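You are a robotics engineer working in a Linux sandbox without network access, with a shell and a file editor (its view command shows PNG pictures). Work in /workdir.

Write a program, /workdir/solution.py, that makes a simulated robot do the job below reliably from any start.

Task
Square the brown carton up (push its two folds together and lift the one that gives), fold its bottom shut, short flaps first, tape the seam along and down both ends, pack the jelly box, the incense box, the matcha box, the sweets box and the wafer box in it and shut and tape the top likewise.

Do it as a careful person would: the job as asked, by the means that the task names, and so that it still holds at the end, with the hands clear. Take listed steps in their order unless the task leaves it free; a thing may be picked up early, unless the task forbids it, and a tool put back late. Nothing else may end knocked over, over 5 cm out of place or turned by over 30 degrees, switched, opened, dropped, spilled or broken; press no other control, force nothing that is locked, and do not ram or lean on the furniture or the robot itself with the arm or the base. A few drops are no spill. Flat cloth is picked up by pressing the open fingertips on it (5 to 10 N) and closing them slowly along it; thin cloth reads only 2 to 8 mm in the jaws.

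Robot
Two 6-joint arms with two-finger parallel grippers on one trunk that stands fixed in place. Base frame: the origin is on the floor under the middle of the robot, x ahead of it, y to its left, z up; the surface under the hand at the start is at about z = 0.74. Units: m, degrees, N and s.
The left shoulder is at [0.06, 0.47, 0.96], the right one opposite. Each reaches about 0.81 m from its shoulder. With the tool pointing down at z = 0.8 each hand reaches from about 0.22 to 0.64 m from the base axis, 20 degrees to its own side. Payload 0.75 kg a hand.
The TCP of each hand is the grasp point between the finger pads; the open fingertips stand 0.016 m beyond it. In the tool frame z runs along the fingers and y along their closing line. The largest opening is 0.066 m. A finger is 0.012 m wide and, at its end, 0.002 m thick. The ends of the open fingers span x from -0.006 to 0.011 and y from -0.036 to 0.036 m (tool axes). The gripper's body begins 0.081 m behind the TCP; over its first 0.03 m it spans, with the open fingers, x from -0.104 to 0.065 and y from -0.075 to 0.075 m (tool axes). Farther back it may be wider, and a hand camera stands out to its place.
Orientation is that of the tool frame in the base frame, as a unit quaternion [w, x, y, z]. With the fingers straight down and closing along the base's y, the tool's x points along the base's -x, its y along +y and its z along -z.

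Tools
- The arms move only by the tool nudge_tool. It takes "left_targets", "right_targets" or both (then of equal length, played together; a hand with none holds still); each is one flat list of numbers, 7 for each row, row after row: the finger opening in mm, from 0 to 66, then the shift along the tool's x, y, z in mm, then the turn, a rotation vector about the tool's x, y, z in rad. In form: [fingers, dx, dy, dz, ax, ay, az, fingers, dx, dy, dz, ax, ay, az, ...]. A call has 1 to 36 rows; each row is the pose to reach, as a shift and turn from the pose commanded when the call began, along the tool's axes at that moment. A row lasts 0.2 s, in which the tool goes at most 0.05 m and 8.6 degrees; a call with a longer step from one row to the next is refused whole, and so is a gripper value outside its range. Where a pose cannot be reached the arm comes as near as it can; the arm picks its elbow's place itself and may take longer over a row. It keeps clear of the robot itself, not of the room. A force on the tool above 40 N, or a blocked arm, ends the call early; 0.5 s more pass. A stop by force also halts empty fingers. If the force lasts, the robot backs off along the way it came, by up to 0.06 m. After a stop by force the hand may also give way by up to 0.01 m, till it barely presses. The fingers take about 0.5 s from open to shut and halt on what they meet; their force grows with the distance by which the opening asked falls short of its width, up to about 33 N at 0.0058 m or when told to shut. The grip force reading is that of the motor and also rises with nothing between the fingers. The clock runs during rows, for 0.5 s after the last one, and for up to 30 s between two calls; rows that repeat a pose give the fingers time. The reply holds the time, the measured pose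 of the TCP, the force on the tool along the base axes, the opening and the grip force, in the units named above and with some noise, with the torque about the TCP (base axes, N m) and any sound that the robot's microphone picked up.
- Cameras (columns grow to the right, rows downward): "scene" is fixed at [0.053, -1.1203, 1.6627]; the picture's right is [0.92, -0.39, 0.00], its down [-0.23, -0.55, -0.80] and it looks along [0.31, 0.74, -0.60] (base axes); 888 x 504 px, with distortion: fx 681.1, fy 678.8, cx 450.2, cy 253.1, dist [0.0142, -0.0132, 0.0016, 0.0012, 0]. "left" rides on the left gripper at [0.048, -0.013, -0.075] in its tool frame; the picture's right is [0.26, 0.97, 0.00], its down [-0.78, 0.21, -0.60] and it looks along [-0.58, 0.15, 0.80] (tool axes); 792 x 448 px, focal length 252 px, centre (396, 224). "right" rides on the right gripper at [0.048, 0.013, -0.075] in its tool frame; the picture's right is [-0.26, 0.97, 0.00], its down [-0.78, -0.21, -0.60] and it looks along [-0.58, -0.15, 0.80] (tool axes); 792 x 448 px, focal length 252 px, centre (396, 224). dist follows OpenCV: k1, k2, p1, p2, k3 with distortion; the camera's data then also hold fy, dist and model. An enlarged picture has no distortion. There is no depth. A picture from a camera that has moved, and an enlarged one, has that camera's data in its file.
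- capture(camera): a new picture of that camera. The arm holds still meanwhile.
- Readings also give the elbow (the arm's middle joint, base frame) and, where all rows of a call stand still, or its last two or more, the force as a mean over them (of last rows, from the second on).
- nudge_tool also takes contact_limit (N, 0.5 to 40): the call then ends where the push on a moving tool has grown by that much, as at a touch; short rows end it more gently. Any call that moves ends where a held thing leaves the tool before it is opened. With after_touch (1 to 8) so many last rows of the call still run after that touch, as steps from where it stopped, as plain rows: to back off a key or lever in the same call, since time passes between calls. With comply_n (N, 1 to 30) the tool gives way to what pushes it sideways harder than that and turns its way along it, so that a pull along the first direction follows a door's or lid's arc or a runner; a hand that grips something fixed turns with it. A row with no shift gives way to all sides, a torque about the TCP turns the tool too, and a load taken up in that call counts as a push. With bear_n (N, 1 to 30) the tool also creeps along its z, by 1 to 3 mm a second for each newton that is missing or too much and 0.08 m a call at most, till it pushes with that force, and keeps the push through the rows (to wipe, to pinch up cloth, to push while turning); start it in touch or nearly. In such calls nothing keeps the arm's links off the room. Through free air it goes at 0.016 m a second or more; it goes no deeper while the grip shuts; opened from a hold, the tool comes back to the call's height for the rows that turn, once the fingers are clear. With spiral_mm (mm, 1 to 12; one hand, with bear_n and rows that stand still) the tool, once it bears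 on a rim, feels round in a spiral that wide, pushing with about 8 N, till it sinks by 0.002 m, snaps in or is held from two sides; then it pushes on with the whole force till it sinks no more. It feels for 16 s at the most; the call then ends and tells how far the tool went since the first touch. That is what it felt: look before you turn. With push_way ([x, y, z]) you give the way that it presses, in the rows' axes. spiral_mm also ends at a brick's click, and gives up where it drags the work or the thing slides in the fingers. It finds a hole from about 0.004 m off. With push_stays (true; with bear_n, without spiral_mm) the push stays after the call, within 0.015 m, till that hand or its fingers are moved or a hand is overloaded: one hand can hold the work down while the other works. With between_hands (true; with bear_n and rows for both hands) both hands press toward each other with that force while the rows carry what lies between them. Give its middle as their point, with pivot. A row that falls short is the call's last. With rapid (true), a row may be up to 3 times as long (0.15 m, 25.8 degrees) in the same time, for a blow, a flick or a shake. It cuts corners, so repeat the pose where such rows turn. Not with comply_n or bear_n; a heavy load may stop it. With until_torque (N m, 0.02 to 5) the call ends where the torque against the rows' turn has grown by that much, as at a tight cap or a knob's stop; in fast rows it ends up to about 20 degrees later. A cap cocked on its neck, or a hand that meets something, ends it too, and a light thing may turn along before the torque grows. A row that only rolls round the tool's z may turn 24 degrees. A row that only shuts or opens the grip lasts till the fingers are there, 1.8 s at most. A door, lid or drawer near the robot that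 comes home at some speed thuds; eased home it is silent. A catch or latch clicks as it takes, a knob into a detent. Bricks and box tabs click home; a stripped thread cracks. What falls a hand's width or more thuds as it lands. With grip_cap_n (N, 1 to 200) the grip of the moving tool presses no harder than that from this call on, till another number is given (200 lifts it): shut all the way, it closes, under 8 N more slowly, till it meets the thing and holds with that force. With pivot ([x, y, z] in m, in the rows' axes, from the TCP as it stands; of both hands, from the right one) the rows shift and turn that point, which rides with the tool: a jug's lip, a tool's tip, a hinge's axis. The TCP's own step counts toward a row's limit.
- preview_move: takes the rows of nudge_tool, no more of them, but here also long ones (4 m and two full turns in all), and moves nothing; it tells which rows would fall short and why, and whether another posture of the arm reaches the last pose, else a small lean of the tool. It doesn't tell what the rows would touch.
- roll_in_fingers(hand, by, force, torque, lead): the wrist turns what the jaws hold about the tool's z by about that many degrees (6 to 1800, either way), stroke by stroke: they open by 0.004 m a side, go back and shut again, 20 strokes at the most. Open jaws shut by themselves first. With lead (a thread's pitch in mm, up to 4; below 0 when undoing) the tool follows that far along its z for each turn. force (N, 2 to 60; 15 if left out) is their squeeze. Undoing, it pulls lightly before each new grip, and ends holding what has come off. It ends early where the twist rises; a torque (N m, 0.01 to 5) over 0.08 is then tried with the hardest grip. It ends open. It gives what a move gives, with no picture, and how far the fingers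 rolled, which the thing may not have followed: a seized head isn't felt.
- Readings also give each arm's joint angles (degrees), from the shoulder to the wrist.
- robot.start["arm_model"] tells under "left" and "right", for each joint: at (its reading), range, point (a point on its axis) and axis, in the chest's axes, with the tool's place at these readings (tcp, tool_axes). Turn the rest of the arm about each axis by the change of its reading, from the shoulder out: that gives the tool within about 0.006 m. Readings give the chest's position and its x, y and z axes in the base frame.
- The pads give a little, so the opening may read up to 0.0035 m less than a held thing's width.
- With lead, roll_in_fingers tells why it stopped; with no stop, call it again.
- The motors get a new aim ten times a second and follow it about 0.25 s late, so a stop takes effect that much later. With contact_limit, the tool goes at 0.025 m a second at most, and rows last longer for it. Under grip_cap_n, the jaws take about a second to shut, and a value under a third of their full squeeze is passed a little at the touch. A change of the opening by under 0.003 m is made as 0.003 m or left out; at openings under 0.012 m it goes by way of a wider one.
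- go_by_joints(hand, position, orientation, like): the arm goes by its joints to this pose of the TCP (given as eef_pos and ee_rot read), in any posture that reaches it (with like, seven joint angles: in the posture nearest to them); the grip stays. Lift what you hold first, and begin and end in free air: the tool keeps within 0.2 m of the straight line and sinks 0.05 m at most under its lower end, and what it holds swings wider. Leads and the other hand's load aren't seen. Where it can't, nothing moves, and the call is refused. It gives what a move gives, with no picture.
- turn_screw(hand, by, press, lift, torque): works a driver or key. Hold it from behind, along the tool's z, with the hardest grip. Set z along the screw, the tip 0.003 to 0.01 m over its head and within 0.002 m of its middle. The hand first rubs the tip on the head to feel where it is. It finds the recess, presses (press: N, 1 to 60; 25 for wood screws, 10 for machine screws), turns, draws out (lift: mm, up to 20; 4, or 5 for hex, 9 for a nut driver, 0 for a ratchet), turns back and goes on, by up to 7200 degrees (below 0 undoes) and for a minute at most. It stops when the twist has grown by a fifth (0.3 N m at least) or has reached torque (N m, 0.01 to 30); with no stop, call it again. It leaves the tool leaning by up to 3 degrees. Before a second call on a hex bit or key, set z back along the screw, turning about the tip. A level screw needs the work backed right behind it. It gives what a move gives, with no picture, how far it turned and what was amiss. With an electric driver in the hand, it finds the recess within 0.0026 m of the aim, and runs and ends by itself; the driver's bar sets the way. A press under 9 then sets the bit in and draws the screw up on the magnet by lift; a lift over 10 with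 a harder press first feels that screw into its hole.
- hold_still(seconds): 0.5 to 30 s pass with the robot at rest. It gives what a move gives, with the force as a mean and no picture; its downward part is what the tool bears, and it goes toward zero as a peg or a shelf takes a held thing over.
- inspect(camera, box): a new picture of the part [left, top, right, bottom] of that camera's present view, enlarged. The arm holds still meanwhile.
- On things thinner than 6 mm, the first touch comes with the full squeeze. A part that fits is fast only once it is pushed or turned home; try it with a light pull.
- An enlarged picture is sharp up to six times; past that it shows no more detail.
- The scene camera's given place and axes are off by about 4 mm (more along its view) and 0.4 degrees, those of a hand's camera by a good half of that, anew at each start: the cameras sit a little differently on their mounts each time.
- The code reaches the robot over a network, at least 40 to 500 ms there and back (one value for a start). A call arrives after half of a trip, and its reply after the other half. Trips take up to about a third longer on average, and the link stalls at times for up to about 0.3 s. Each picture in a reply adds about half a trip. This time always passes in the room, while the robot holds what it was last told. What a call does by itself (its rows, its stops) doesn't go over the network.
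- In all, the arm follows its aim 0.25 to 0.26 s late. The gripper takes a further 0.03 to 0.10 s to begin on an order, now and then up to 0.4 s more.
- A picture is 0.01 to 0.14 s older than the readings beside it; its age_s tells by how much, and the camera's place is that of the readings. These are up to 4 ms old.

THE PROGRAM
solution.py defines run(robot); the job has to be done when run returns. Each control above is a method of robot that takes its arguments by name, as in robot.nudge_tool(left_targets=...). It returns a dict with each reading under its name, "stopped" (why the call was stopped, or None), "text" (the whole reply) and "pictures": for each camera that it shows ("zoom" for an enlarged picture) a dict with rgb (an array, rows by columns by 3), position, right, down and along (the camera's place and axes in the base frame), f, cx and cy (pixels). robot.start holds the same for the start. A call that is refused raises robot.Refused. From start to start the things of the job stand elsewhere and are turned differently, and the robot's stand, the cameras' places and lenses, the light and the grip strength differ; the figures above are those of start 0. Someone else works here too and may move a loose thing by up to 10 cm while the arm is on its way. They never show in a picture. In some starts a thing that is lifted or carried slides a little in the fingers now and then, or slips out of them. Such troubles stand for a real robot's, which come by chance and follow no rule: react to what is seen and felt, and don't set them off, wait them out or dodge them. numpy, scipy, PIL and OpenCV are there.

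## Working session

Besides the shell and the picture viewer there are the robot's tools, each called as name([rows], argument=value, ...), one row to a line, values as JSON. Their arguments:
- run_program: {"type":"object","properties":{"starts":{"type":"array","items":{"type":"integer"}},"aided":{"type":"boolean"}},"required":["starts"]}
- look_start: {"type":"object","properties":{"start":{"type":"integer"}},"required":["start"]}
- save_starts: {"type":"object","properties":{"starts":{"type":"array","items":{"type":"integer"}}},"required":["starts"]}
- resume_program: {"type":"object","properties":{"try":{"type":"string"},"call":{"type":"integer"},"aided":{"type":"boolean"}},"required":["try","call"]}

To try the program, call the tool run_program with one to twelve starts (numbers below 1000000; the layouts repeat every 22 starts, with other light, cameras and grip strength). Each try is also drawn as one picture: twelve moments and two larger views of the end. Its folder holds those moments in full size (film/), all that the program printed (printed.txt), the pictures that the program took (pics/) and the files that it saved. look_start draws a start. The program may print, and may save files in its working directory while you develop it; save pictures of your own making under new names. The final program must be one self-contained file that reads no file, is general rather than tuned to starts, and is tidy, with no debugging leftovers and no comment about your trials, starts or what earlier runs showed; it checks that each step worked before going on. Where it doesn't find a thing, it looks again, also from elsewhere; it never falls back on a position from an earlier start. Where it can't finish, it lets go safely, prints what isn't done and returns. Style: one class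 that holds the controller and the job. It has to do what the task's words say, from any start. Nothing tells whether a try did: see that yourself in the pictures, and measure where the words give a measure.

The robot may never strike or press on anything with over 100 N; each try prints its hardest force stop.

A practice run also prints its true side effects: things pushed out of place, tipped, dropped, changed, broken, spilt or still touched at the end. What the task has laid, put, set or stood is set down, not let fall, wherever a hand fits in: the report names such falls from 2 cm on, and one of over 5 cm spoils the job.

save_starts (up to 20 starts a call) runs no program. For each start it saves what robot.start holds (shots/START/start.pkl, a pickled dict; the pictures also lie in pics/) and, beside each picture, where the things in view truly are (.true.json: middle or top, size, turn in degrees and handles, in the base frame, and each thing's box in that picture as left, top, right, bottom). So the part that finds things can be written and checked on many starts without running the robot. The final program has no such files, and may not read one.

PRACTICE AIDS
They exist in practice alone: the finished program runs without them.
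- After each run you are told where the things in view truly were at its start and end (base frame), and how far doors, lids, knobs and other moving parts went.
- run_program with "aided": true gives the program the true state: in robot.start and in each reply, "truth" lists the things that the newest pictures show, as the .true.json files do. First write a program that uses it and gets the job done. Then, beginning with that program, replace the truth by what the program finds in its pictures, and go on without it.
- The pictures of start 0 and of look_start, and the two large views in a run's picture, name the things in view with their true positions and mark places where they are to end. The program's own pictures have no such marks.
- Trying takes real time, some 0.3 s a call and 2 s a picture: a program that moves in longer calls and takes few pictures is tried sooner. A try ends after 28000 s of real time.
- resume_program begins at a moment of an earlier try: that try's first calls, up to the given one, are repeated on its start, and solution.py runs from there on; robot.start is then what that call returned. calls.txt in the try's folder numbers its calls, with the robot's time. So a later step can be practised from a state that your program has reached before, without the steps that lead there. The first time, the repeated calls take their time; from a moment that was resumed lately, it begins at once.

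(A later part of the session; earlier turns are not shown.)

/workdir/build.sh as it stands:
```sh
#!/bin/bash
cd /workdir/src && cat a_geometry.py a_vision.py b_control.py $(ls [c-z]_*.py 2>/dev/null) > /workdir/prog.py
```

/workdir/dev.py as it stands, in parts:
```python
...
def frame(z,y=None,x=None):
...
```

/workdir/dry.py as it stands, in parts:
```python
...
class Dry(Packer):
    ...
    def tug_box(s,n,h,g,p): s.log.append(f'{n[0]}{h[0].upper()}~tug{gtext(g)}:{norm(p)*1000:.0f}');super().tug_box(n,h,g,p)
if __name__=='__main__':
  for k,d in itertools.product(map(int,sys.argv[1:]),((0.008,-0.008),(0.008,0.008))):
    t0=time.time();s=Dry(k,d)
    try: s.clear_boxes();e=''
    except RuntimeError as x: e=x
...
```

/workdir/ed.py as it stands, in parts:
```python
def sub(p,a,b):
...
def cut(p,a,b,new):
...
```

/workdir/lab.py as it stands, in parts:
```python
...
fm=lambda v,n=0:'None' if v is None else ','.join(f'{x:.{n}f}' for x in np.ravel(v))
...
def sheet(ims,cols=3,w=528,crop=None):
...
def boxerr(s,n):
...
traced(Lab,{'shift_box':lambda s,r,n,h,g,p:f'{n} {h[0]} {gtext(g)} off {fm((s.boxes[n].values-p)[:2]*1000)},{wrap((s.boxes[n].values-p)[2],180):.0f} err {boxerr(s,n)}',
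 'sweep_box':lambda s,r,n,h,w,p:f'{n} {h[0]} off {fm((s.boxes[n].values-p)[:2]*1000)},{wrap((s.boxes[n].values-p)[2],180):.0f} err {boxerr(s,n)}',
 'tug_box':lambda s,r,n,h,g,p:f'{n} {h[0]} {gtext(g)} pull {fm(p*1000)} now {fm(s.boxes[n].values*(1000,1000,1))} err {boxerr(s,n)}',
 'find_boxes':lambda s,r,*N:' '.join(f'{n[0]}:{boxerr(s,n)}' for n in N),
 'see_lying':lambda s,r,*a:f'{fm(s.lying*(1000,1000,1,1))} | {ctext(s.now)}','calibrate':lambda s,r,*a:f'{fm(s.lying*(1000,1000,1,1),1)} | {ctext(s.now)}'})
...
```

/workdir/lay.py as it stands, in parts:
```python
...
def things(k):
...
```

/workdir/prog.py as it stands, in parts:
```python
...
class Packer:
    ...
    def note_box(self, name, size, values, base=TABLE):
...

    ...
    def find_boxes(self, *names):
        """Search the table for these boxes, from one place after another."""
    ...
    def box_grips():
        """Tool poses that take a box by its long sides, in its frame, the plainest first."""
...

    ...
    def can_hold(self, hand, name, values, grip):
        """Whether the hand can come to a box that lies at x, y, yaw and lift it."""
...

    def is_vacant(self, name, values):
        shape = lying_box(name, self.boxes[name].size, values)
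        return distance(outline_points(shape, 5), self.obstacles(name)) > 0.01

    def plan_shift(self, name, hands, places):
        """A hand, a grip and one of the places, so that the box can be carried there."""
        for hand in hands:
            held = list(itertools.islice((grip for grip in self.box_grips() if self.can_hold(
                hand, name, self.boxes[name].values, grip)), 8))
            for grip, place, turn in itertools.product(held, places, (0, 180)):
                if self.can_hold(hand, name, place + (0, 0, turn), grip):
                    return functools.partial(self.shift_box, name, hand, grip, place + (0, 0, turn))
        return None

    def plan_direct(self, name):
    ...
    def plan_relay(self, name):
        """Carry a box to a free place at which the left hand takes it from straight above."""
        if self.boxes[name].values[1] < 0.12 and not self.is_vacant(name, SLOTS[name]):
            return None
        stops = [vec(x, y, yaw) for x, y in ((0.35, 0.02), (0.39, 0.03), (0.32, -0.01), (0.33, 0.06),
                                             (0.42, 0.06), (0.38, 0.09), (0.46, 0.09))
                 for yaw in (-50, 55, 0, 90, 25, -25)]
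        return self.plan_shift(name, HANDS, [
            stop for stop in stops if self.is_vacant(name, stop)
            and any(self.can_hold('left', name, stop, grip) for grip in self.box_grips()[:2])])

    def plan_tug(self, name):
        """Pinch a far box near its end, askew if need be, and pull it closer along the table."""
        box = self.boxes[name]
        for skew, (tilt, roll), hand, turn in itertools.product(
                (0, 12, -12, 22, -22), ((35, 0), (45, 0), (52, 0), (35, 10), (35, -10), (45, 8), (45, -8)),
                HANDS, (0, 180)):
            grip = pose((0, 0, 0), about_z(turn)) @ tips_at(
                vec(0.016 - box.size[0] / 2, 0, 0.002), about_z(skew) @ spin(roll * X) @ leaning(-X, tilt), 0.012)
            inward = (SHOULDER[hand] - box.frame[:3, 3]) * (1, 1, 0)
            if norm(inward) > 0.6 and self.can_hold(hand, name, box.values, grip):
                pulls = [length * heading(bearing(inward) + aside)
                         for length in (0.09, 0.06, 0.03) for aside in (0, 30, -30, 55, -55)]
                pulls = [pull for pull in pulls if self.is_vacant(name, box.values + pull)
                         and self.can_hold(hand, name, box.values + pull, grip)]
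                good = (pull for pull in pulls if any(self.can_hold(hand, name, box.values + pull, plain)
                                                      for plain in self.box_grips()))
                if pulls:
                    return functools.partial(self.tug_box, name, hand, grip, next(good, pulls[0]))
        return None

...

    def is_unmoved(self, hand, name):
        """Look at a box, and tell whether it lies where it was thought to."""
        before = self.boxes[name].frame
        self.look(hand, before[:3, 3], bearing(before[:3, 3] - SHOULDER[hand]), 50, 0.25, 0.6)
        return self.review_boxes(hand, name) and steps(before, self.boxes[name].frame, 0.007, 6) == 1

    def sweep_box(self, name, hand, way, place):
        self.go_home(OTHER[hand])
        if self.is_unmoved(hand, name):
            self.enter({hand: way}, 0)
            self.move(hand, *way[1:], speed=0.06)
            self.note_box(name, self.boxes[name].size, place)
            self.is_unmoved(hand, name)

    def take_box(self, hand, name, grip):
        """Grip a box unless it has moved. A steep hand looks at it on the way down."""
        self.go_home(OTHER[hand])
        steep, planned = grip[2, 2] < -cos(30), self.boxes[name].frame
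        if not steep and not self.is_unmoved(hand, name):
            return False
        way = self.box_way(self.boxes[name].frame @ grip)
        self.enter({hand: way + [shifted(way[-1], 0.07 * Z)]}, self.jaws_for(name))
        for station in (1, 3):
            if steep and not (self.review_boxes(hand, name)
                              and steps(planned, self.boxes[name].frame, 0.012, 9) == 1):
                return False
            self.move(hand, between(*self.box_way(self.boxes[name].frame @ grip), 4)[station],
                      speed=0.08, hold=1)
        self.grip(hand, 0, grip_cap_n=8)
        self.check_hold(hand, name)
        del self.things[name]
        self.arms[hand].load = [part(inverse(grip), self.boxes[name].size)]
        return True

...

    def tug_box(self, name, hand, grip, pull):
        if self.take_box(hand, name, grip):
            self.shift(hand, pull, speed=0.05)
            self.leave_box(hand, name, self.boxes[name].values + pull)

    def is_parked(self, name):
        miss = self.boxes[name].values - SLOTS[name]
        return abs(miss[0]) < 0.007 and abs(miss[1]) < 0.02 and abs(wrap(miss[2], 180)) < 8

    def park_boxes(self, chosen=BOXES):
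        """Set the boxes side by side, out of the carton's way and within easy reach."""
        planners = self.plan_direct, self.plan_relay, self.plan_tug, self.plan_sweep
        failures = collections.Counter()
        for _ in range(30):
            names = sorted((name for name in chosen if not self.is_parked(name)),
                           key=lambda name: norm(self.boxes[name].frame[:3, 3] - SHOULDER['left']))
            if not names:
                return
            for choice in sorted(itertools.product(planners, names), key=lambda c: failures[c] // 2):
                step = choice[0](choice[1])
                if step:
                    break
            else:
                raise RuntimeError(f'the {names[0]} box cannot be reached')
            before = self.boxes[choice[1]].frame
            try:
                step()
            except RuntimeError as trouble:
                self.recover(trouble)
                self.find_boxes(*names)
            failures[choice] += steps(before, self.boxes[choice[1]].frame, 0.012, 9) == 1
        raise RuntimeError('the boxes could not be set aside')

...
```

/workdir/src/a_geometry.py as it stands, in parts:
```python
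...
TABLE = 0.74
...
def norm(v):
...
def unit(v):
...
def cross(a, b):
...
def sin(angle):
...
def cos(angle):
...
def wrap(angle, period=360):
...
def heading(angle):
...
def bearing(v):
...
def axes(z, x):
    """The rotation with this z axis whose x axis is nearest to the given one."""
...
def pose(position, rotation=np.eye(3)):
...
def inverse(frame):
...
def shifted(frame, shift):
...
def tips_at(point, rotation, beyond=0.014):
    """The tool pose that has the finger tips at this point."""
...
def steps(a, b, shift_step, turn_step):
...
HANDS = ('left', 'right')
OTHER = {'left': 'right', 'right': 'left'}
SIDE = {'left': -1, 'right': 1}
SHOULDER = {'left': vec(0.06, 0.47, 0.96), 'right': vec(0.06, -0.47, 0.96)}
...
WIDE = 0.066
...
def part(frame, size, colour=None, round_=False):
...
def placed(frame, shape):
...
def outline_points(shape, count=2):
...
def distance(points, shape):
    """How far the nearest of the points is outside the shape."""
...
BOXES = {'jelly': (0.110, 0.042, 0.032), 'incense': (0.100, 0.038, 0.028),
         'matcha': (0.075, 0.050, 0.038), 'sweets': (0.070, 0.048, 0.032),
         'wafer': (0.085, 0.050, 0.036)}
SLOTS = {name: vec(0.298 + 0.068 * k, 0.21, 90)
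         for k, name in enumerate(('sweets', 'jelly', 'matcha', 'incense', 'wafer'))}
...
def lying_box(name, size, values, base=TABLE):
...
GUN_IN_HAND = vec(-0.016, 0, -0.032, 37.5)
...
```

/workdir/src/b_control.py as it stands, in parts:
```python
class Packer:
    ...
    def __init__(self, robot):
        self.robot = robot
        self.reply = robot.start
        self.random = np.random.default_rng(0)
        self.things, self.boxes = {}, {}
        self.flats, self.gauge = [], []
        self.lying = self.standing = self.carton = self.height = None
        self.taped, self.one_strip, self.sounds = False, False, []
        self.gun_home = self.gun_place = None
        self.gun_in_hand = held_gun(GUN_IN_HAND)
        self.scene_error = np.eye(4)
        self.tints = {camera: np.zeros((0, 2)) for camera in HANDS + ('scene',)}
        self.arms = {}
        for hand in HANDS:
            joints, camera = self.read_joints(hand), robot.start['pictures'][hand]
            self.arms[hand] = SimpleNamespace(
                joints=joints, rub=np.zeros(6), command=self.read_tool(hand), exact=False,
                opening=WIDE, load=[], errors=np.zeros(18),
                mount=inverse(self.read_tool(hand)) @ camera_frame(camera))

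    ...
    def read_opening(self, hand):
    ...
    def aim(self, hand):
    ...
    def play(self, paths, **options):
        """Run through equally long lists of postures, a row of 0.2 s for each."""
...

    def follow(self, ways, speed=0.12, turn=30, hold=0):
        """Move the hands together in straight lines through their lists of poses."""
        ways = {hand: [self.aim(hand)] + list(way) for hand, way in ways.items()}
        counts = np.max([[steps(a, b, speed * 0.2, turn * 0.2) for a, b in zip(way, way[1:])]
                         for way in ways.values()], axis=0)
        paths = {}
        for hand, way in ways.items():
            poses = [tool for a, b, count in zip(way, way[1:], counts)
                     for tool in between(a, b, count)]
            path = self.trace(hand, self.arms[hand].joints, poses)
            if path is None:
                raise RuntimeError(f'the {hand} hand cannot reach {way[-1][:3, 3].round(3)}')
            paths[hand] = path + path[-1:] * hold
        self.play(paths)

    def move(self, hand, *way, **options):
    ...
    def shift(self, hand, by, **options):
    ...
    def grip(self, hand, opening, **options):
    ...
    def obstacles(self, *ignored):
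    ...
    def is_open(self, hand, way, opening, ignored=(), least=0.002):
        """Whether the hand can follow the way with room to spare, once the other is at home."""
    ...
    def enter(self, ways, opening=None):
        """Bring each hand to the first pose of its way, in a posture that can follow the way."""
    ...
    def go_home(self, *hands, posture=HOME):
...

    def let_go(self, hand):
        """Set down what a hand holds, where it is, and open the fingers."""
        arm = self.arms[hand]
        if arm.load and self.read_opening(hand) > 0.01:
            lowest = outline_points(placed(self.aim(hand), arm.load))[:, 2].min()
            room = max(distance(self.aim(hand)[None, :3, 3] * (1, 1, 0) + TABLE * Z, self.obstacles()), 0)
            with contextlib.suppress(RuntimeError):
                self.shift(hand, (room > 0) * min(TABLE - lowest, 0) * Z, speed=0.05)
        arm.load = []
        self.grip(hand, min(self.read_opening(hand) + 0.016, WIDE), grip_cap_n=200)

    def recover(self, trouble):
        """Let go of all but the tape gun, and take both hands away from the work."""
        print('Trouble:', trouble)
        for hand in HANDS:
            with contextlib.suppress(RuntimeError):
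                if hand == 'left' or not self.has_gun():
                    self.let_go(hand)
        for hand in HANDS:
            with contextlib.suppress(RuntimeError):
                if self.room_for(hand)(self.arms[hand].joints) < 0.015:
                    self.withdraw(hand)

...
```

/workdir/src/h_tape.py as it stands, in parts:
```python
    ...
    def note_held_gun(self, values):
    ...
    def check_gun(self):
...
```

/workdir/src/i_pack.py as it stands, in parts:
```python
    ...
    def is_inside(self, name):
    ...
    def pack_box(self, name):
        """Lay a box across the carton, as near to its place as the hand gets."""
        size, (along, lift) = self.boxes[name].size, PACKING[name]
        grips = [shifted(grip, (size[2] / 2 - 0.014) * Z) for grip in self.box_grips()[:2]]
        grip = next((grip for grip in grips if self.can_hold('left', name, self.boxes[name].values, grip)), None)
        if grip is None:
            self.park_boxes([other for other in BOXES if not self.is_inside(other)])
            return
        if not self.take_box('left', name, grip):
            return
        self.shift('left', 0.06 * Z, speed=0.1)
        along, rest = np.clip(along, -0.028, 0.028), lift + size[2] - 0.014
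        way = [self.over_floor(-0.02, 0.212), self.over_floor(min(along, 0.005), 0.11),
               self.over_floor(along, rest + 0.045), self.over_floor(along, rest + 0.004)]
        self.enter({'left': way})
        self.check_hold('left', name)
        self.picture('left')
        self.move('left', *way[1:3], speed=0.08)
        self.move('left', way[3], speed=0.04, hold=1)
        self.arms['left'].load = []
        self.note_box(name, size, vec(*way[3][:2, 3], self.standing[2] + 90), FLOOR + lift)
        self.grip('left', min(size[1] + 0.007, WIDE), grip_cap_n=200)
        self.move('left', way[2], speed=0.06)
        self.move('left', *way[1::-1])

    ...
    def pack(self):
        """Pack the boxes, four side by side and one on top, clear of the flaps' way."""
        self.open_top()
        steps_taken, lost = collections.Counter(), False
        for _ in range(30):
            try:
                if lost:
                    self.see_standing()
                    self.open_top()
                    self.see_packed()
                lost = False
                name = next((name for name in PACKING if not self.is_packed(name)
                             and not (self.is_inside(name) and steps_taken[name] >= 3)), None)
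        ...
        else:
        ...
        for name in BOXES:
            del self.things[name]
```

```bash
cd /workdir && cat ed.py && python3 - <<'EOF'
from ed import *
cut(B,"    def plan_tug(self, name):","    def is_unmoved(self",'''    def rake_ways(self, hand, name, tilt, pull):
        """An opening, and ways on which the upper finger presses on a box and draws it along."""
        box = self.boxes[name]
        out = unit((box.frame[:3, 3] - SHOULDER[hand]) * (1, 1, 0))
        opening = min((box.size[2] - 0.011) / sin(tilt), 0.05)
        shares = np.abs(out @ box.frame[:3, :2]) + 1e-6
        edge = (np.divide(box.size[:2], 2) / shares).min() + 0.006 * shares.min() / shares.max()
        tip = (box.frame[:3, 3] + Z * (box.size[2] / 2 - 0.005)
               + out * min(opening * cos(tilt) - 0.004 - edge, 0.006))
        middle = tip - (out * cos(tilt) + Z * sin(tilt)) * opening / 2
        rotations = [axes(out * sin(tilt) - Z * cos(tilt), side * cross(Z, out)) for side in (1, -1)]
        tools = [tips_at(middle - 0.003 * turn[:, 0], turn, 0.016) for turn in rotations]
        return opening, [[shifted(tool, by) for by in (0.065 * Z - 0.05 * out, 0.02 * Z - 0.008 * out,
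                                                       0 * Z, pull, pull + 0.065 * Z - 0.02 * out)]
                         for tool in tools]

    def plan_rake(self, name):
        """Draw a box that lies too far away for a grip toward one of the shoulders."""
        place = self.boxes[name].values
        ranges = {hand: norm((place - SHOULDER[hand])[:2]) for hand in HANDS}
        if min(ranges.values()) < 0.5:
            return None
        hands = sorted(HANDS, key=lambda hand: ranges[hand] + 0.02 * SIDE[hand])
        for share, aside, hand in itertools.product((1, 0.6, 0.3), (0, 25, -25, 50, -50), hands):
            pull = (share * np.clip(ranges[hand] - 0.52, 0.05, 0.14)
                    * heading(bearing(SHOULDER[hand] - place) + aside))
            if (place + pull)[0] < 0.33 or not all(
                    self.is_vacant(name, place + pull * done, 0.01 * done - 0.002)
                    for done in (0.25, 0.5, 0.75, 1)):
                continue
            for tilt in (30, 38, 45, 52):
                opening, ways = self.rake_ways(hand, name, tilt, pull)
                for way in ways:
                    if self.is_open(hand, way, opening, [name]):
                        return functools.partial(self.rake_box, name, hand, way, opening)
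        return None

''')
cut(B,"    def sweep_box(self","    def take_box(self",'''    def rake_box(self, name, hand, way, opening):
        self.go_home(OTHER[hand])
        if self.is_unmoved(hand, name):
            self.enter({hand: way}, opening)
            self.move(hand, way[1])
            self.move(hand, *way[2:4], speed=0.04)
            self.note_box(name, self.boxes[name].size,
                          self.boxes[name].values + 0.9 * (way[3] - way[2])[:3, 3])
            self.move(hand, way[4])
            self.is_unmoved(hand, name)

''')
cut(B,"    def tug_box(self","    def is_parked(self","")
sub(B,'''    def is_vacant(self, name, values):
        shape = lying_box(name, self.boxes[name].size, values)
        return distance(outline_points(shape, 5), self.obstacles(name)) > 0.01''','''    def is_vacant(self, name, values, room=0.01):
        shape = lying_box(name, self.boxes[name].size, values)
        return distance(outline_points(shape, 5), self.obstacles(name)) > room''')
sub(B,'''        del self.things[name]
        self.arms[hand].load = [part(inverse(grip), self.boxes[name].size)]''','''        del self.things[name]
        self.arms[hand].load = [part(inverse(grip), self.boxes[name].size)]
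        self.arms[hand].origin = self.aim(hand)''')
cut(B,"    def park_boxes(self","",'''    def plan_parking(self, names, failures):
        """The plainest step that helps one of these boxes along, and has not failed too often."""
        neighbours = [other for other in self.boxes if other in self.things and other not in names
                      and not self.is_inside(other)
                      and any(norm((self.boxes[other].values - self.boxes[name].values)[:2]) < 0.12
                              for name in names)]
        choices = [*itertools.product((self.plan_direct, self.plan_relay, self.plan_rake), names),
                   *itertools.product([self.plan_relay], neighbours)]
        for planner, name in sorted(choices, key=lambda choice: failures[choice] // 3):
            step = planner(name)
            if step:
                failures[self.plan_direct, name] += 3 * (name in neighbours)
                failures[planner, name] += 1
                return step
        raise RuntimeError(f'the {names[0]} box cannot be reached')

    def park_boxes(self):
        """Set the boxes side by side, out of the carton's way and within easy reach."""
        failures = collections.Counter()
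        for _ in range(30):
            names = sorted((name for name in BOXES if not (self.is_inside(name) or self.is_parked(name))),
                           key=lambda name: norm(self.boxes[name].frame[:3, 3] - SHOULDER['left']))
            if not names:
                return
            try:
                self.plan_parking(names, failures)()
            except RuntimeError as trouble:
                self.recover(trouble)
                self.find_boxes(*(name for name in BOXES if not self.is_inside(name)))
        raise RuntimeError('the boxes could not be set aside')
''')
sub('src/i_pack.py',"self.park_boxes([other for other in BOXES if not self.is_inside(other)])","self.park_boxes()")
cut(C,"    def let_go(self","    def recover(self",'''    def set_down(self, hand):
        """Bring what a hand holds back to where it was taken, or else straight down."""
        arm = self.arms[hand]
        try:
            if steps(self.aim(hand), arm.origin, 0.015, 10) > 1:
                self.enter({hand: [shifted(arm.origin, 0.05 * Z), arm.origin]})
            self.move(hand, arm.origin, speed=0.06, hold=1)
        except RuntimeError:
            lowest = outline_points(placed(self.aim(hand), arm.load))[:, 2].min()
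            with contextlib.suppress(RuntimeError):
                self.shift(hand, min(TABLE - lowest, 0) * Z, speed=0.025, contact_limit=12)

    def let_go(self, hand):
        """Open the fingers, once what they hold has been set down."""
        arm = self.arms[hand]
        if arm.load and self.read_opening(hand) > 0.01:
            self.set_down(hand)
        arm.load = []
        self.grip(hand, min(self.read_opening(hand) + 0.016, WIDE), grip_cap_n=200)

''')
sub(C,"def follow(self, ways, speed=0.12, turn=30, hold=0):","def follow(self, ways, speed=0.12, turn=30, hold=0, **options):")
sub(C,"            paths[hand] = path + path[-1:] * hold\n        self.play(paths)","            paths[hand] = path + path[-1:] * hold\n        self.play(paths, **options)")
sub(C,"opening=WIDE, load=[], errors","opening=WIDE, load=[], origin=None, errors")
EOF
cat src/h_tape.py src/c_calibrate.py
```

```text
def sub(p,a,b):
    p='/workdir/src/'+p;s=open(p).read();assert s.count(a)==1,(p,a,s.count(a));open(p,'w').write(s.replace(a,b))
def cut(p,a,b,new):
    "replace from a up to (not including) b"
    p='/workdir/src/'+p;s=open(p).read();assert s.count(a)==1,(p,a,s.count(a));i=s.index(a);j=s.index(b,i+len(a)) if b else len(s);open(p,'w').write(s[:i]+new+s[j:])
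G,V,C,K,B='a_geometry.py','a_vision.py','b_control.py','c_calibrate.py','e_boxes.py'

    # ------------------------------------------------------------ taping

    def gun_way(self, grip):
        """The way down to the lying gun, a little askew where the wrist needs it."""
        ways = []
        for roll, flatter in itertools.product((0, 4, -4, 8, -8), (0, 10, 20)):
            tool = self.gun_home @ grip @ pose((0, 0, 0), about_z(roll))
            ways.append([shifted(tool, height * Z) @ pose((0, 0, 0), about_y(flatter * height / 0.13))
                         for height in (0.13, 0.05, 0)])
        return self.best_way('right', ways, WIDE, 'gun')

    def take_gun(self):
        """Grip the gun's handle so that its rear comes to bear on the palm, and lift it."""
        self.go_home('left')
        if 'gun' not in self.things:
            self.find_gun()
        way, planned = self.gun_way(GUN_GRIP), self.gun_home
        self.enter({'right': way}, WIDE)
        for station in way[1:]:
            if not self.spot_gun([self.picture('right')], 0.024, 10):
                del self.things['gun']
            if 'gun' not in self.things or steps(planned, self.gun_home, 0.008, 3) > 1:
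                raise RuntimeError('the tape gun is not where it was')
            self.move('right', self.gun_home @ inverse(planned) @ station, speed=0.08, hold=1)
        self.grip('right', 0, grip_cap_n=200)
        self.wait(1)
        del self.things['gun']
        self.note_held_gun(GUN_IN_HAND)
        self.check_gun()
        if self.gun_place is None:
            self.gun_place = self.gun_home
        self.move('right', *way[1::-1], speed=0.06)
        self.see_held_gun()

    def note_held_gun(self, values):
        self.gun_in_hand = held_gun(values)
        self.arms['right'].load = placed(self.gun_in_hand, GUN + GUN_NOSE)

    def has_gun(self):
        return len(self.arms['right'].load) > 1 and 0.012 < self.read_opening('right') < 0.028

    def check_gun(self):
        if not self.has_gun():
            raise RuntimeError('the tape gun is not in the fingers')

    def see_held_gun(self):
        """Measure how the gun sits in the fingers."""
        self.check_gun()
        view, tool = self.picture('right'), self.tool('right')
        fits = [fit(lambda values: placed(tool @ held_gun(values), GUN[::-1]),
                    GUN_IN_HAND + np.r_[slide * held_gun(GUN_IN_HAND)[:3, 0], pitch],
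                    (0.004, 0.0015, 0.004, 3), [view], windows=(0.008, 0.005, 0.003, 0.002))
                for slide in (0, -0.006, 0.006, -0.012, 0.012) for pitch in (0, 4, -4)]
        best = max(fits, key=lambda found: found.share - 0.004 * norm(
            (found.values - GUN_IN_HAND) * (1000, 1000, 1000, 1)))
        if best.share > 0.6:
            self.note_held_gun(best.values * (1, 0, 1, 1))

    def put_gun_back(self):
        self.gun_home = self.gun_place
        way = self.gun_way(inverse(self.gun_in_hand))
        self.enter({'right': way})
        self.move('right', way[1])
        self.check_gun()
        self.move('right', shifted(way[2], 0.002 * Z), speed=0.05, hold=1)
        self.arms['right'].load, self.gun_place = [], None
        self.things['gun'] = placed(self.gun_home, GUN + GUN_NOSE)
        self.grip('right', 0.05)
        self.move('right', *way[1::-1])

    def stow_gun(self):
        """Put the gun back where it lay, picking it up again if it has slipped."""
        for _ in range(5):
            if self.gun_place is None:
                return
            try:
                if not self.has_gun():
                    self.take_gun()
                self.put_gun_back()
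            except RuntimeError as trouble:
                self.recover(trouble)
        if self.gun_place is not None:
            raise TimeoutError('the tape gun could not be put back')

    def tape_way(self, carton, *stages):
        """The right hand's poses for these stages of the roller's path."""
        grip = pose(-ROLLER) @ inverse(self.gun_in_hand)
        return [carton @ pose(vec(along, 0, above) / 1000 + (LONG_HINGE + BOARD) * Z,
                              about_y(dip) @ axes(-Y, X)) @ grip
                for stage in stages for along, above, dip in TAPE_PATH[stage]]

    @staticmethod
    def holding_way(carton):
        """The left hand's way: astride of the seam to keep it shut, then beside it."""
        top = LONG_HINGE + BOARD
        astride = [tips_at(vec(-0.05, 0, top + above), leaning(-X, 35)) for above in (0.07, -0.012, 0.04)]
        beside = [tips_at(vec(-0.04, 0.056, top + above), leaning(heading(131), 40))
                  for above in (0.03, -0.018)]
        return [carton @ tool for tool in astride + beside] + [
            carton @ shifted(beside[0], 0.06 * Z + 0.05 * heading(131))]

    def taping_place(self):
        """A place for the carton at which both hands can follow their ways."""
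        def ease(place):
            carton = level(*place, self.height)
            way = self.tape_way(carton, *TAPE_PATH)
            least, joints = self.entry('right', way)
            if joints is None:
                return -9
            gun = outline_points([p for tool in way for p in placed(tool @ self.gun_in_hand, GUN + GUN_NOSE)])
            return min(least, self.entry('left', self.holding_way(carton))[0],
                       distance(gun, self.obstacles('carton')) * 500, 8)
        return max((vec(x, y, yaw) for yaw in (-40, -32) for x in (0.385, 0.405)
                    for y in (-0.14, -0.12, -0.17)), key=ease)

    def roll_tape(self, stage):
        """Take the roller through a stage, and give the sounds that the tape made."""
        self.sounds = []
        self.move('right', *self.tape_way(self.carton, stage), speed=0.03, turn=12)
        return self.sounds

    def run_gun(self):
        """Run the gun up one end, along the seam and down the other end, and part the tape."""
        self.take_gun()
        holding = self.holding_way(self.carton)
        self.enter({'right': self.tape_way(self.carton, *TAPE_PATH)})
        self.enter({'left': holding}, WIDE)
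        self.move('left', holding[1], speed=0.05)
        self.see_held_gun()
        self.move('right', *self.tape_way(self.carton, 'approach'))
        self.roll_tape('start')
        heard = [self.roll_tape('first end')]
        self.move('left', holding[2])
        self.arms['left'].opening = 0
        self.move('left', *holding[3:5], speed=0.08)
        heard += [self.roll_tape('seam'), self.roll_tape('second end')]
        self.one_strip = all('rip' in sounds and 'snap' not in sounds for sounds in heard)
        self.roll_tape('finish')
        self.move('right', *self.tape_way(self.carton, 'leave'), speed=0.06, turn=20)
        self.expect(near=88, far=88, left=88, right=88)
        self.move('left', holding[5])
        self.see_held_gun()

    def lay_tape(self):
        self.shut_end()
        self.gun_in_hand = held_gun(GUN_IN_HAND)
        self.bring_carton(self.taping_place())
        try:
            self.run_gun()
        except RuntimeError as trouble:
            self.recover(trouble)
        self.stow_gun()

    def tail_length(self, hand):
        """How far the tape runs down the end that faces this hand."""
        out = SIDE[hand] * self.carton[:3, 0]
        view = self.look(hand, self.carton[:3, 3] + out * LENGTH / 2,
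                         bearing(-out) - 30 * (hand == 'right'), 38, 0.3, 0.6)
        depths = np.arange(0.016, 0.08, 0.004)
        contrasts = np.fmax.reduce([tape_contrasts([view], self.carton, np.array(
            [(SIDE[hand] * 0.114, across, LONG_HINGE + BOARD - depth) for depth in depths]))[0]
            for across in (-0.012, 0, 0.012)])
        return 0.014 + 0.004 * np.sum(contrasts > 0.15)

    def tape_end(self):
        """Tape the upper end, and again if no single strip runs from one end down the other."""
        for _ in range(3):
            self.taped = self.one_strip = False
            self.persist('tape the seam', self.lay_tape, lambda: self.taped, 5)
            if self.one_strip and min(map(self.tail_length, HANDS)) > 0.03:
                return
        print('The tape may not reach far enough down one end.')

    # ------------------------------------------------------------ calibration

    def find_flat(self, views):
        """Where on the table the views show the flat carton, or None."""
        _, rough = search(lying_carton, vec(0.45, -0.2, 0), (0.2, 0.4, 90), (0.016, 0.016, 7), views)
        turned = vec(*rough[:2] + WIDTH * heading(rough[2])[:2], rough[2] + 180)
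        options = []
        for guess in (rough, turned):
            score, guess = search(lying_carton, guess, (0.024, 0.024, 8), (0.004, 0.004, 1.5), views)
            found = fit(lying_carton, guess, (0.01, 0.01, 3), views, windows=(0.008, 0.005))
            options.append((found.share * found.tried, score, found.values))
        _, score, values = max(options, key=lambda option: option[0])
        return vec(*values[:2], wrap(values[2])) if score > 0.2 else None

    @staticmethod
    def sight_flat(view, flat, rough):
        """The turn about the camera and the shift by which the flat carton seems to be moved."""
        shape, eye = lying_carton(flat), view.pose[:3, 3]

        def motion(values):
            return pose(eye + values[3:], spin(values[:3])) @ pose(-eye)
        guess = np.zeros(6)
        if rough:
            tilts = np.arange(-9, 9.1, 1.0)
            turns = [np.r_[view.pose[:3, :3] @ turn, 0, 0, 0]
                     for turn in itertools.product(tilts, tilts, tilts[1::2])]
            guess = turns[colour_scores(view, shape, [], np.array(list(map(motion, turns))),
                                        0.007).argmax()]
        return fit(lambda values: placed(motion(values), shape), guess, (3,) * 3 + (0.02,) * 3, [view],
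                   windows=(0.012, 0.008, 0.005, 0.004, 0.003) if rough else (0.005, 0.004, 0.003))

    def adjust(self, sightings, flats):
        """Fit the errors of both arms, and the carton's places, to the sightings of it."""
        spread = np.r_[np.tile(np.repeat((1, 3, 0.5, 0.005, 0.25, 0.0022), 3), 2),
                       np.tile((0.03, 0.03, 3), len(flats))]
        middle = np.r_[np.zeros(36), np.ravel(flats)]
        floor = np.diag(np.repeat((0.08, 0.0005), 3) ** 2)
        weights = [np.linalg.cholesky(np.linalg.inv(2 * np.linalg.inv(found.information) + floor)).T
                   for _, found in sightings]

        def residuals(scaled):
            values, result = middle + scaled * spread, []
            for (view, found), weight in zip(sightings, weights):
                errors = values[:36].reshape(2, 18)[HANDS.index(view.name)]
                motion = (view.pose @ inverse(self.true_camera(view.name, view.joints, view.given, errors))
                          @ level(*values[36:].reshape(-1, 3)[view.round])
                          @ inverse(level(*flats[view.round])))
                eye = view.pose[:3, 3]
                miss = weight @ (np.r_[spin_of(motion[:3, :3]), apply(motion, eye) - eye] - found.values)
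                result.append(miss / (1 + miss @ miss / 25) ** 0.25)
            return np.concatenate(result + [scaled])
        solution = least_squares(residuals, np.zeros(len(middle)), max_nfev=15)
        values = middle + solution.x * spread
        for hand, errors in zip(HANDS, values[:36].reshape(2, 18)):
            self.arms[hand].errors = errors
        return list(values[36:].reshape(-1, 3))

    def calibrate(self, flat, count):
        """Learn the arms' errors from so many more views of the flat carton, which lies near flat."""
        self.note_lying(vec(*flat[:3], FLAT))
        self.flats.append(flat[:3])
        self.gauge += self.gauge_views(count)
        for rough in (len(self.flats) == 1, False, False):
            sightings = []
            for view in self.gauge:
                view.pose = self.true_camera(view.name, view.joints, view.given)
                found = self.sight_flat(view, self.flats[view.round], rough)
                if found.tried > 60 and found.share > 0.6:
                    sightings.append((view, found))
            self.flats = self.adjust(sightings, self.flats)
        for hand in HANDS:
            if sum(view.name == hand and view.round == len(self.flats) - 1
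                   for view, _ in sightings) < count / 2:
                raise RuntimeError(f'the {hand} camera did not see the flat carton often enough')
        self.note_lying(vec(*self.flats[-1], FLAT))

    def gauge_views(self, count):
        """So many pictures of the flat carton from each hand, in postures that differ much."""
        target, views = lying(*self.flats[-1], FLAT)[:3, 3], []
        for hand in HANDS:
            self.go_home(OTHER[hand])
            options = self.viewpoints(hand, target, bearing(target - SHOULDER[hand]), 58, 0.38, 2.5, 140)
            options = [joints for _, joints in sorted(options, key=lambda option: option[0])[:80]]
            chosen = options[:1]
            while 0 < len(chosen) < count:
                chosen.append(max(options, key=lambda q: min(norm((q - p) * (2, 2, 2, 1, 1.5, 0.5))
                                                             for p in chosen)))
            while chosen:
                ways = [np.abs(joints - self.arms[hand].joints).max() for joints in chosen]
                self.travel(hand, chosen.pop(int(np.argmin(ways))), WIDE)
                views.append(self.picture(hand))
                views[-1].round = len(self.flats) - 1
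        for view in views:
            view.table = commonest(self.tints[view.name])
        return views

    def survey(self):
        """Find the flat carton, learn the arms' errors on it, and find the card and the gun."""
        self.things = {'room': [part(level(0.5, -0.2, 0), (0.6, 1.4, 0.16)),
                                part(level(0.81, -0.25, 0), (0.36, 1.0, 0.54))]}
        for view in self.overviews(vec(0.45, -0.3, TABLE), vec(0.45, -0.1, TABLE)):
            flat = self.find_flat([view])
            if flat is not None:
                break
        else:
            raise RuntimeError('the flat carton was not found')
        self.calibrate(flat, 9)
        if view.name == 'scene':
            self.scene_error = level(*self.flats[0]) @ inverse(level(*flat)) @ self.scene_error
        card = search(standing_card, vec(0.72, -0.25, 0), (0.12, 0.33, 18), (0.015, 0.03, 6), self.gauge)[1]
        score, card = search(standing_card, card, (0.015, 0.03, 6), (0.005, 0.006, 2), self.gauge)
        if score > 0.5:
            self.things['card'] = standing_card(card)
        self.find_gun()
        self.find_boxes(*BOXES)
        del self.things['room']

    def spot_gun(self, views, reach, turn, least=0.35):
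        """Note where the views show the gun near its last place, and tell whether they do."""
        guess = vec(*self.gun_home[:2, 3], bearing(self.gun_home[:, 0]))
        found = locate(lying_gun, guess, (reach, reach, turn), views, self.obstacles('gun', 'room'))
        if found.score < least * len(views) or found.share < 0.55:
            return False
        self.gun_home = level(*found.values, TABLE + GUN_HEIGHT)
        self.things['gun'] = placed(self.gun_home, GUN + GUN_NOSE)
        return True

    def find_gun(self):
        """Find where the gun lies, from afar and then from close by."""
        self.go_home('left')
        self.things.pop('gun', None)
        for y, turn, spread in ((-0.62, 60, 0.6), (-0.4, 180, 1.0), (-0.7, 180, 1.5), (-0.5, 180, 2.5)):
            self.gun_home = level(0.42, y, 0)
            views = [self.look('right', vec(0.48, y, TABLE), 0, 75, 0.42, spread)]
            if self.spot_gun(views, 0.25, turn, 0.3):
                views.append(self.look('right', apply(self.gun_home, 0.08 * X),
                                       bearing(self.gun_home[:, 0]), 80, 0.27, spread))
                if self.spot_gun(views, 0.024, 10):
                    return
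        raise RuntimeError('the tape gun was not found')Traceback (most recent call last):
  File "<stdin>", line 93, in <module>
  File "/workdir/ed.py", line 2, in sub
    p='/workdir/src/'+p;s=open(p).read();assert s.count(a)==1,(p,a,s.count(a));open(p,'w').write(s.replace(a,b))
                          ~~~~^^^
FileNotFoundError: [Errno 2] No such file or directory: '/workdir/src/src/i_pack.py'
```

```bash
cd /workdir && python3 - <<'EOF'
from ed import *
sub('i_pack.py',"self.park_boxes([other for other in BOXES if not self.is_inside(other)])","self.park_boxes()")
cut(C,"    def let_go(self","    def recover(self",'''    def set_down(self, hand):
        """Bring what a hand holds back to where it was taken, or else straight down."""
        arm = self.arms[hand]
        try:
            if steps(self.aim(hand), arm.origin, 0.015, 10) > 1:
                self.enter({hand: [shifted(arm.origin, 0.05 * Z), arm.origin]})
            self.move(hand, arm.origin, speed=0.06, hold=1)
        except RuntimeError:
            lowest = outline_points(placed(self.aim(hand), arm.load))[:, 2].min()
            with contextlib.suppress(RuntimeError):
                self.shift(hand, min(TABLE - lowest, 0) * Z, speed=0.025, contact_limit=12)

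    def let_go(self, hand):
        """Open the fingers, once what they hold has been set down."""
        arm = self.arms[hand]
        if arm.load and self.read_opening(hand) > 0.01:
            self.set_down(hand)
        arm.load = []
        self.grip(hand, min(self.read_opening(hand) + 0.016, WIDE), grip_cap_n=200)

''')
sub(C,"def follow(self, ways, speed=0.12, turn=30, hold=0):","def follow(self, ways, speed=0.12, turn=30, hold=0, **options):")
sub(C,"            paths[hand] = path + path[-1:] * hold\n        self.play(paths)","            paths[hand] = path + path[-1:] * hold\n        self.play(paths, **options)")
sub(C,"opening=WIDE, load=[], errors","opening=WIDE, load=[], origin=None, errors")
sub('h_tape.py',"""        self.note_held_gun(GUN_IN_HAND)
        self.check_gun()
        if self.gun_place is None:""","""        self.note_held_gun(GUN_IN_HAND)
        self.arms['right'].origin = self.aim('right')
        self.check_gun()
        if self.gun_place is None:""")
s=open('dry.py').read()
i=s.index("    def sweep_box");j=s.index("if __name__")
s=s[:i]+'''    def rake_box(s,n,h,w,o): s.log.append(f'{n[0]}{h[0].upper()}~{np.degrees(np.arccos(-w[2][2,2])):.0f}:{norm((w[3]-w[2])[:3,3])*1000:.0f}');super().rake_box(n,h,w,o)
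'''+s[j:].replace('clear_boxes','park_boxes')
open('dry.py','w').write(s)
s=open('lab.py').read()
i=s.index(" 'sweep_box':");j=s.index(" 'find_boxes':")
s=s[:i]+""" 'rake_box':lambda s,r,n,h,w,o:f'{n} {h[0]} pull {fm((w[3]-w[2])[:2,3]*1000)} now {fm(s.boxes[n].values*(1000,1000,1))} err {boxerr(s,n)}',\n"""+s[j:]
open('lab.py','w').write(s)
EOF
./build.sh; (timeout 560 python3 dry.py 0 1 2 3 4 5 6 7 8 9 10 > /tmp/d1.txt 2>&1 & timeout 560 python3 dry.py 11 12 13 14 15 16 17 18 19 20 21 > /tmp/d2.txt 2>&1; wait); cat /tmp/d1.txt /tmp/d2.txt
```

```text
0  cpu 1 sim 120
0  cpu 1 sim 113
1 mR35/-4>  cpu 2 sim 164
1 mR45/-4>  cpu 2 sim 153
2 iR-12/0>  cpu 2 sim 160
2 iR-24/0>  cpu 2 sim 158
3 iR0/0> sR-12/0>  cpu 2 sim 204
3 iR0/0> sR-12/0>  cpu 2 sim 202
4 mR~30:140 mR0/0>  cpu 2 sim 183
4 mR~30:140 mR0/0>  cpu 2 sim 186
5 iL~30:42 wL0/0> wL0/0> wL0/0> wL~30:50 iL~30:140  cpu 5 sim 260
5 wL0/0> wL0/0> wL0/0> wL~30:50 iL~30:140  cpu 4 sim 242
6  cpu 1 sim 122
6  cpu 1 sim 121
7 mR35/-0>  cpu 2 sim 165
7 mR45/-0>  cpu 2 sim 167
8 mL~30:140  cpu 1 sim 147
8 mL~30:140  cpu 1 sim 151
9 iR0/0> mR~30:39 the matcha box cannot be reached cpu 3 sim 174
9 mR~38:41 the matcha box cannot be reached cpu 2 sim 122
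10 iR-35/0> mL~30:42 the matcha box cannot be reached cpu 4 sim 153
10 iR-45/0> mL~30:42 wL0/0> wL0/0> wL0/0> wL~30:50 mL~30:140  cpu 6 sim 291
11 iL~52:140 iL-24/0>  cpu 2 sim 153
11 iL~45:140 iL-24/0>  cpu 2 sim 150
12 sR-45/0>  cpu 2 sim 159
12 sR-35/4>  cpu 2 sim 161
13 wL~30:140 mL~52:140  cpu 3 sim 149
13 wL~30:140 mL~45:84 mL35/-0>  cpu 4 sim 165
14 mL-45/-4> wL~30:140  cpu 2 sim 141
14 mL-45/0> wL~30:140  cpu 2 sim 140
15 wR24/-0>  cpu 2 sim 161
15 wR24/-0>  cpu 2 sim 154
16 mL-45/0>  cpu 3 sim 137
16 mL-35/0>  cpu 3 sim 134
17 wL35/4> mR35/-0>  cpu 2 sim 206
17 mR35/-0>  cpu 2 sim 176
18 mR24/-0> wR24/-0>  cpu 2 sim 200
18 mR24/-0> wR24/-0>  cpu 2 sim 201
19  cpu 2 sim 128
19  cpu 2 sim 128
20  cpu 1 sim 123
20 wL0/0>  cpu 1 sim 168
21 wL~45:84 wL-45/0>  cpu 2 sim 153
21 wL~52:140  cpu 1 sim 128
```

```bash
cd /workdir && cat > dbg.py <<'EOF'
from dry import *
def top(s,extra=()):
    im=np.full((500,700,3),255,np.uint8)
    P=lambda p:(int(350-p[1]*700),int(640-p[0]*700-40))
    for n,sh in s.things.items():
        for p in sh:
            pts=np.array([P(x) for x in outline_points([p])]);cv2.polylines(im,[cv2.convexHull(pts)],True,(0,0,0),1)
        cv2.putText(im,n[0],P(sh[0].pose[:3,3]),0,.5,(255,0,0))
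    for n,v in SLOTS.items(): cv2.putText(im,n[0],P(v),0,.5,(0,150,0))
    for h in HANDS:
        for r in(.58,.7): cv2.circle(im,P(SHOULDER[h]),int(r*700),(150,150,255))
    return im
if __name__=='__main__':
  ims=[]
  for k in map(int,sys.argv[1:]):
    s=Dry(k,(.008,-.008));ims.append(top(s))
    try: s.park_boxes()
    except RuntimeError as e: print(k,e)
    ims.append(top(s))
  sheet(ims,2,600)
EOF
python3 dbg.py 5 9 10
```

```text
9 the matcha box cannot be reached
10 the matcha box cannot be reached
```

View /workdir/v/a.png

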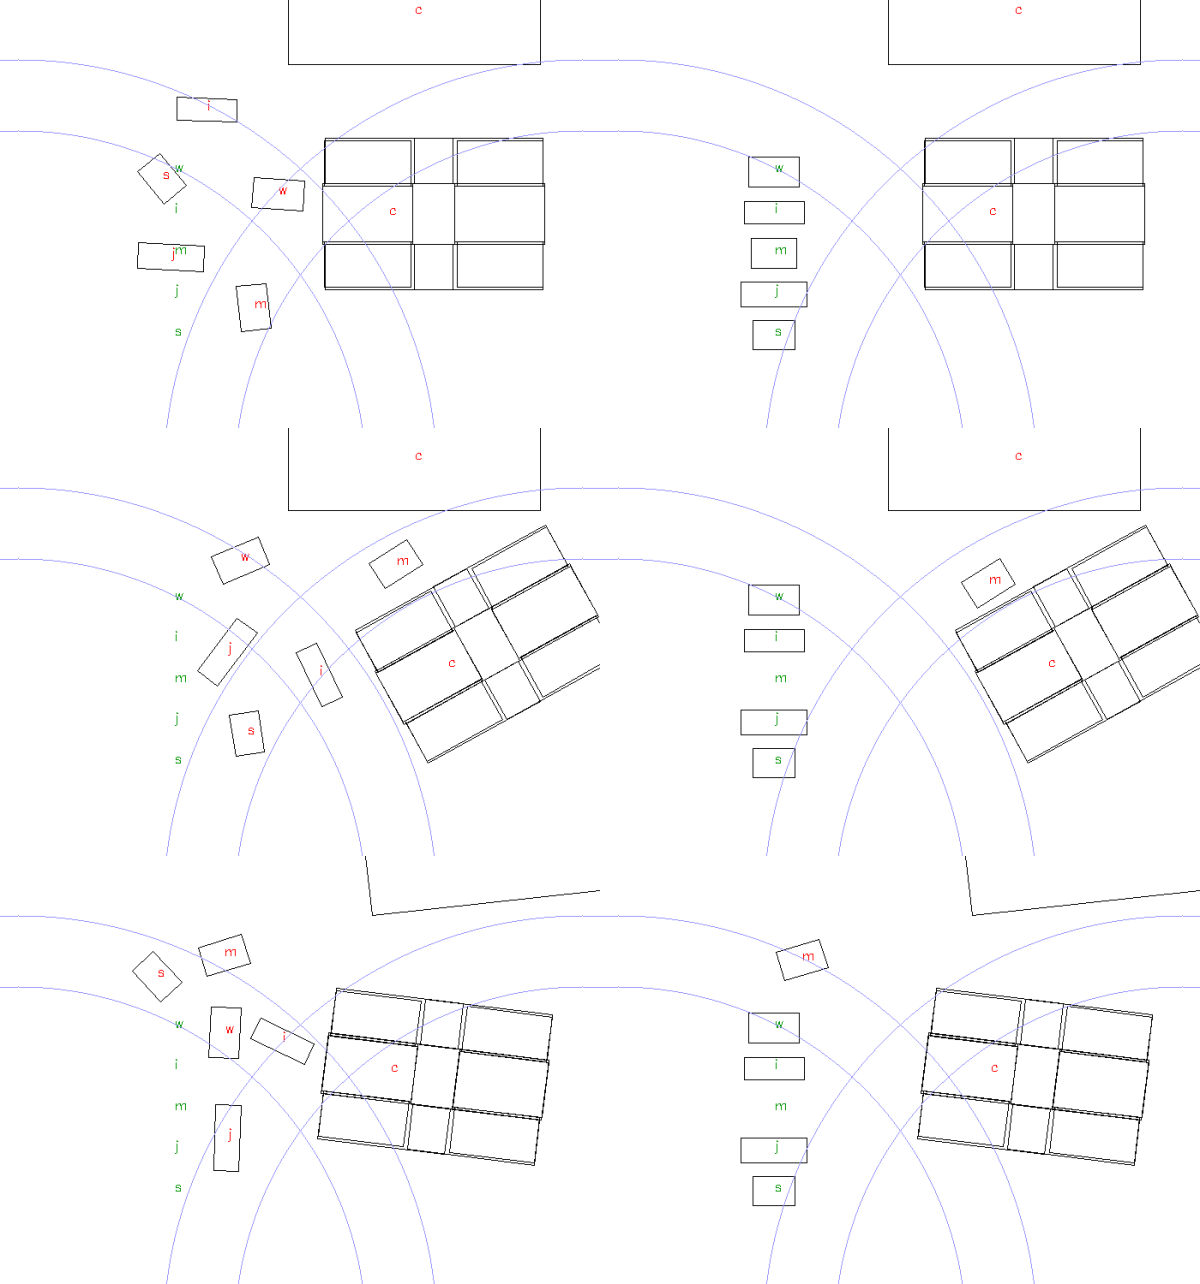

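```bash
cd /workdir && python3 - <<'EOF'
from ed import *
cut(B,"    def plan_rake(self, name):","    def is_unmoved(self",'''    def can_take(self, name, values):
        return any(self.can_hold(hand, name, values, grip) for hand in HANDS for grip in self.box_grips())

    def plan_rake(self, name):
        """Draw a box that cannot be gripped where it lies to a better place."""
        def remoteness(values):
            return min(norm((values + 0.07 * end * heading(values[2]) - SHOULDER[hand])[:2])
                       + 0.008 * SIDE[hand] for hand in HANDS for end in (1, -1))

        def is_clear(pull):
            return (place[0] + pull[0] > 0.33 and place[1] + pull[1] < max(place[1], 0.2)
                    and self.room_at(name, place + pull) > 0.012
                    and all(self.room_at(name, place + pull * done) > least for done in np.arange(1, 8) / 8))

        place = self.boxes[name].values
        if self.can_take(name, place):
            return None
        least = min(self.room_at(name, place) - 0.002, 0.008)
        pulls = sorted(filter(is_clear, (length * heading(way) for length in (0.04, 0.07, 0.1, 0.13, 0.16)
                                         for way in range(0, 360, 12))),
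                       key=lambda pull: max(remoteness(place + pull), 0.49) + 0.15 * norm(pull))[:30]
        for pull in itertools.chain((pull for pull in pulls if self.can_take(name, place + pull)),
                                    (pull for pull in pulls if remoteness(place + pull) < remoteness(place))):
            hands = [hand for hand in HANDS if unit(pull) @ heading(bearing(SHOULDER[hand] - place)) > -0.2]
            for tilt, hand in itertools.product((30, 38, 45, 52), hands):
                opening, ways = self.rake_ways(hand, name, tilt, pull)
                for way in ways:
                    if self.is_open(hand, way, opening, [name]):
                        return functools.partial(self.rake_box, name, hand, way, opening)
        return None

''')
cut(B,"    def is_vacant(self","    def plan_shift(self",'''    def room_at(self, name, values):
        """How far a box would lie from the other things at x, y, yaw."""
        return distance(outline_points(lying_box(name, self.boxes[name].size, values), 5), self.obstacles(name))

    def is_vacant(self, name, values):
        return self.room_at(name, values) > 0.01

''')
sub(B,'''        if self.boxes[name].values[1] < 0.12 and not self.is_vacant(name, SLOTS[name]):
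            return None
''','''        place = self.boxes[name].values
        if place[1] < 0.12 and (not self.is_vacant(name, SLOTS[name]) or self.plan_direct(name)):
            return None
''')
sub('../dry.py',"{norm((w[3]-w[2])[:3,3])*1000:.0f}'","{norm((w[3]-w[2])[:3,3])*1000:.0f}@{wrap(bearing((w[3]-w[2])[:3,3])-bearing(SHOULDER[h]-w[2][:3,3])):.0f}'")
EOF
./build.sh; (timeout 560 python3 dry.py 0 1 2 3 4 5 6 7 8 9 10 > /tmp/d1.txt 2>&1 & timeout 560 python3 dry.py 11 12 13 14 15 16 17 18 19 20 21 > /tmp/d2.txt 2>&1; wait); cat /tmp/d1.txt /tmp/d2.txt | grep "~\|cannot\|could\|Err"
```

```text
4 mR~30:160@-22 mL45/-0>  cpu 3 sim 191
4 mR~30:160@-71  cpu 2 sim 159
5 iL~30:130@75 iL~30:160@25  cpu 3 sim 154
5 iL~30:40@86 iL~30:40@89 iL~30:160@32  cpu 6 sim 171
8 mL~30:160@14  cpu 2 sim 148
8 mL~30:160@25  cpu 2 sim 152
9 iR0/0> mR~30:160@-88 mL-45/0>  cpu 4 sim 226
9 mR~30:160@-77 mL-35/0>  cpu 3 sim 173
10 iR-35/0> mL~30:160@53  cpu 3 sim 180
10 iR-45/0> mL~30:130@76 mL45/-0>  cpu 5 sim 208
11 iR~30:160@-47 iL-24/0>  cpu 3 sim 173
11 iR~30:130@-36 iL-35/0>  cpu 3 sim 177
13 wL~30:160@41 mR~45:160@-96  cpu 3 sim 168
13 wL~30:100@-8 wL~30:160@99 wR~38:160@-70 mR~38:160@-85  cpu 7 sim 205
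14 mL-45/-4> wL~30:160@34  cpu 3 sim 146
14 mL-45/0> wL~30:160@33  cpu 3 sim 145
21 wR~30:160@-83  cpu 2 sim 143
21 wR~30:160@-84  cpu 2 sim 143
```

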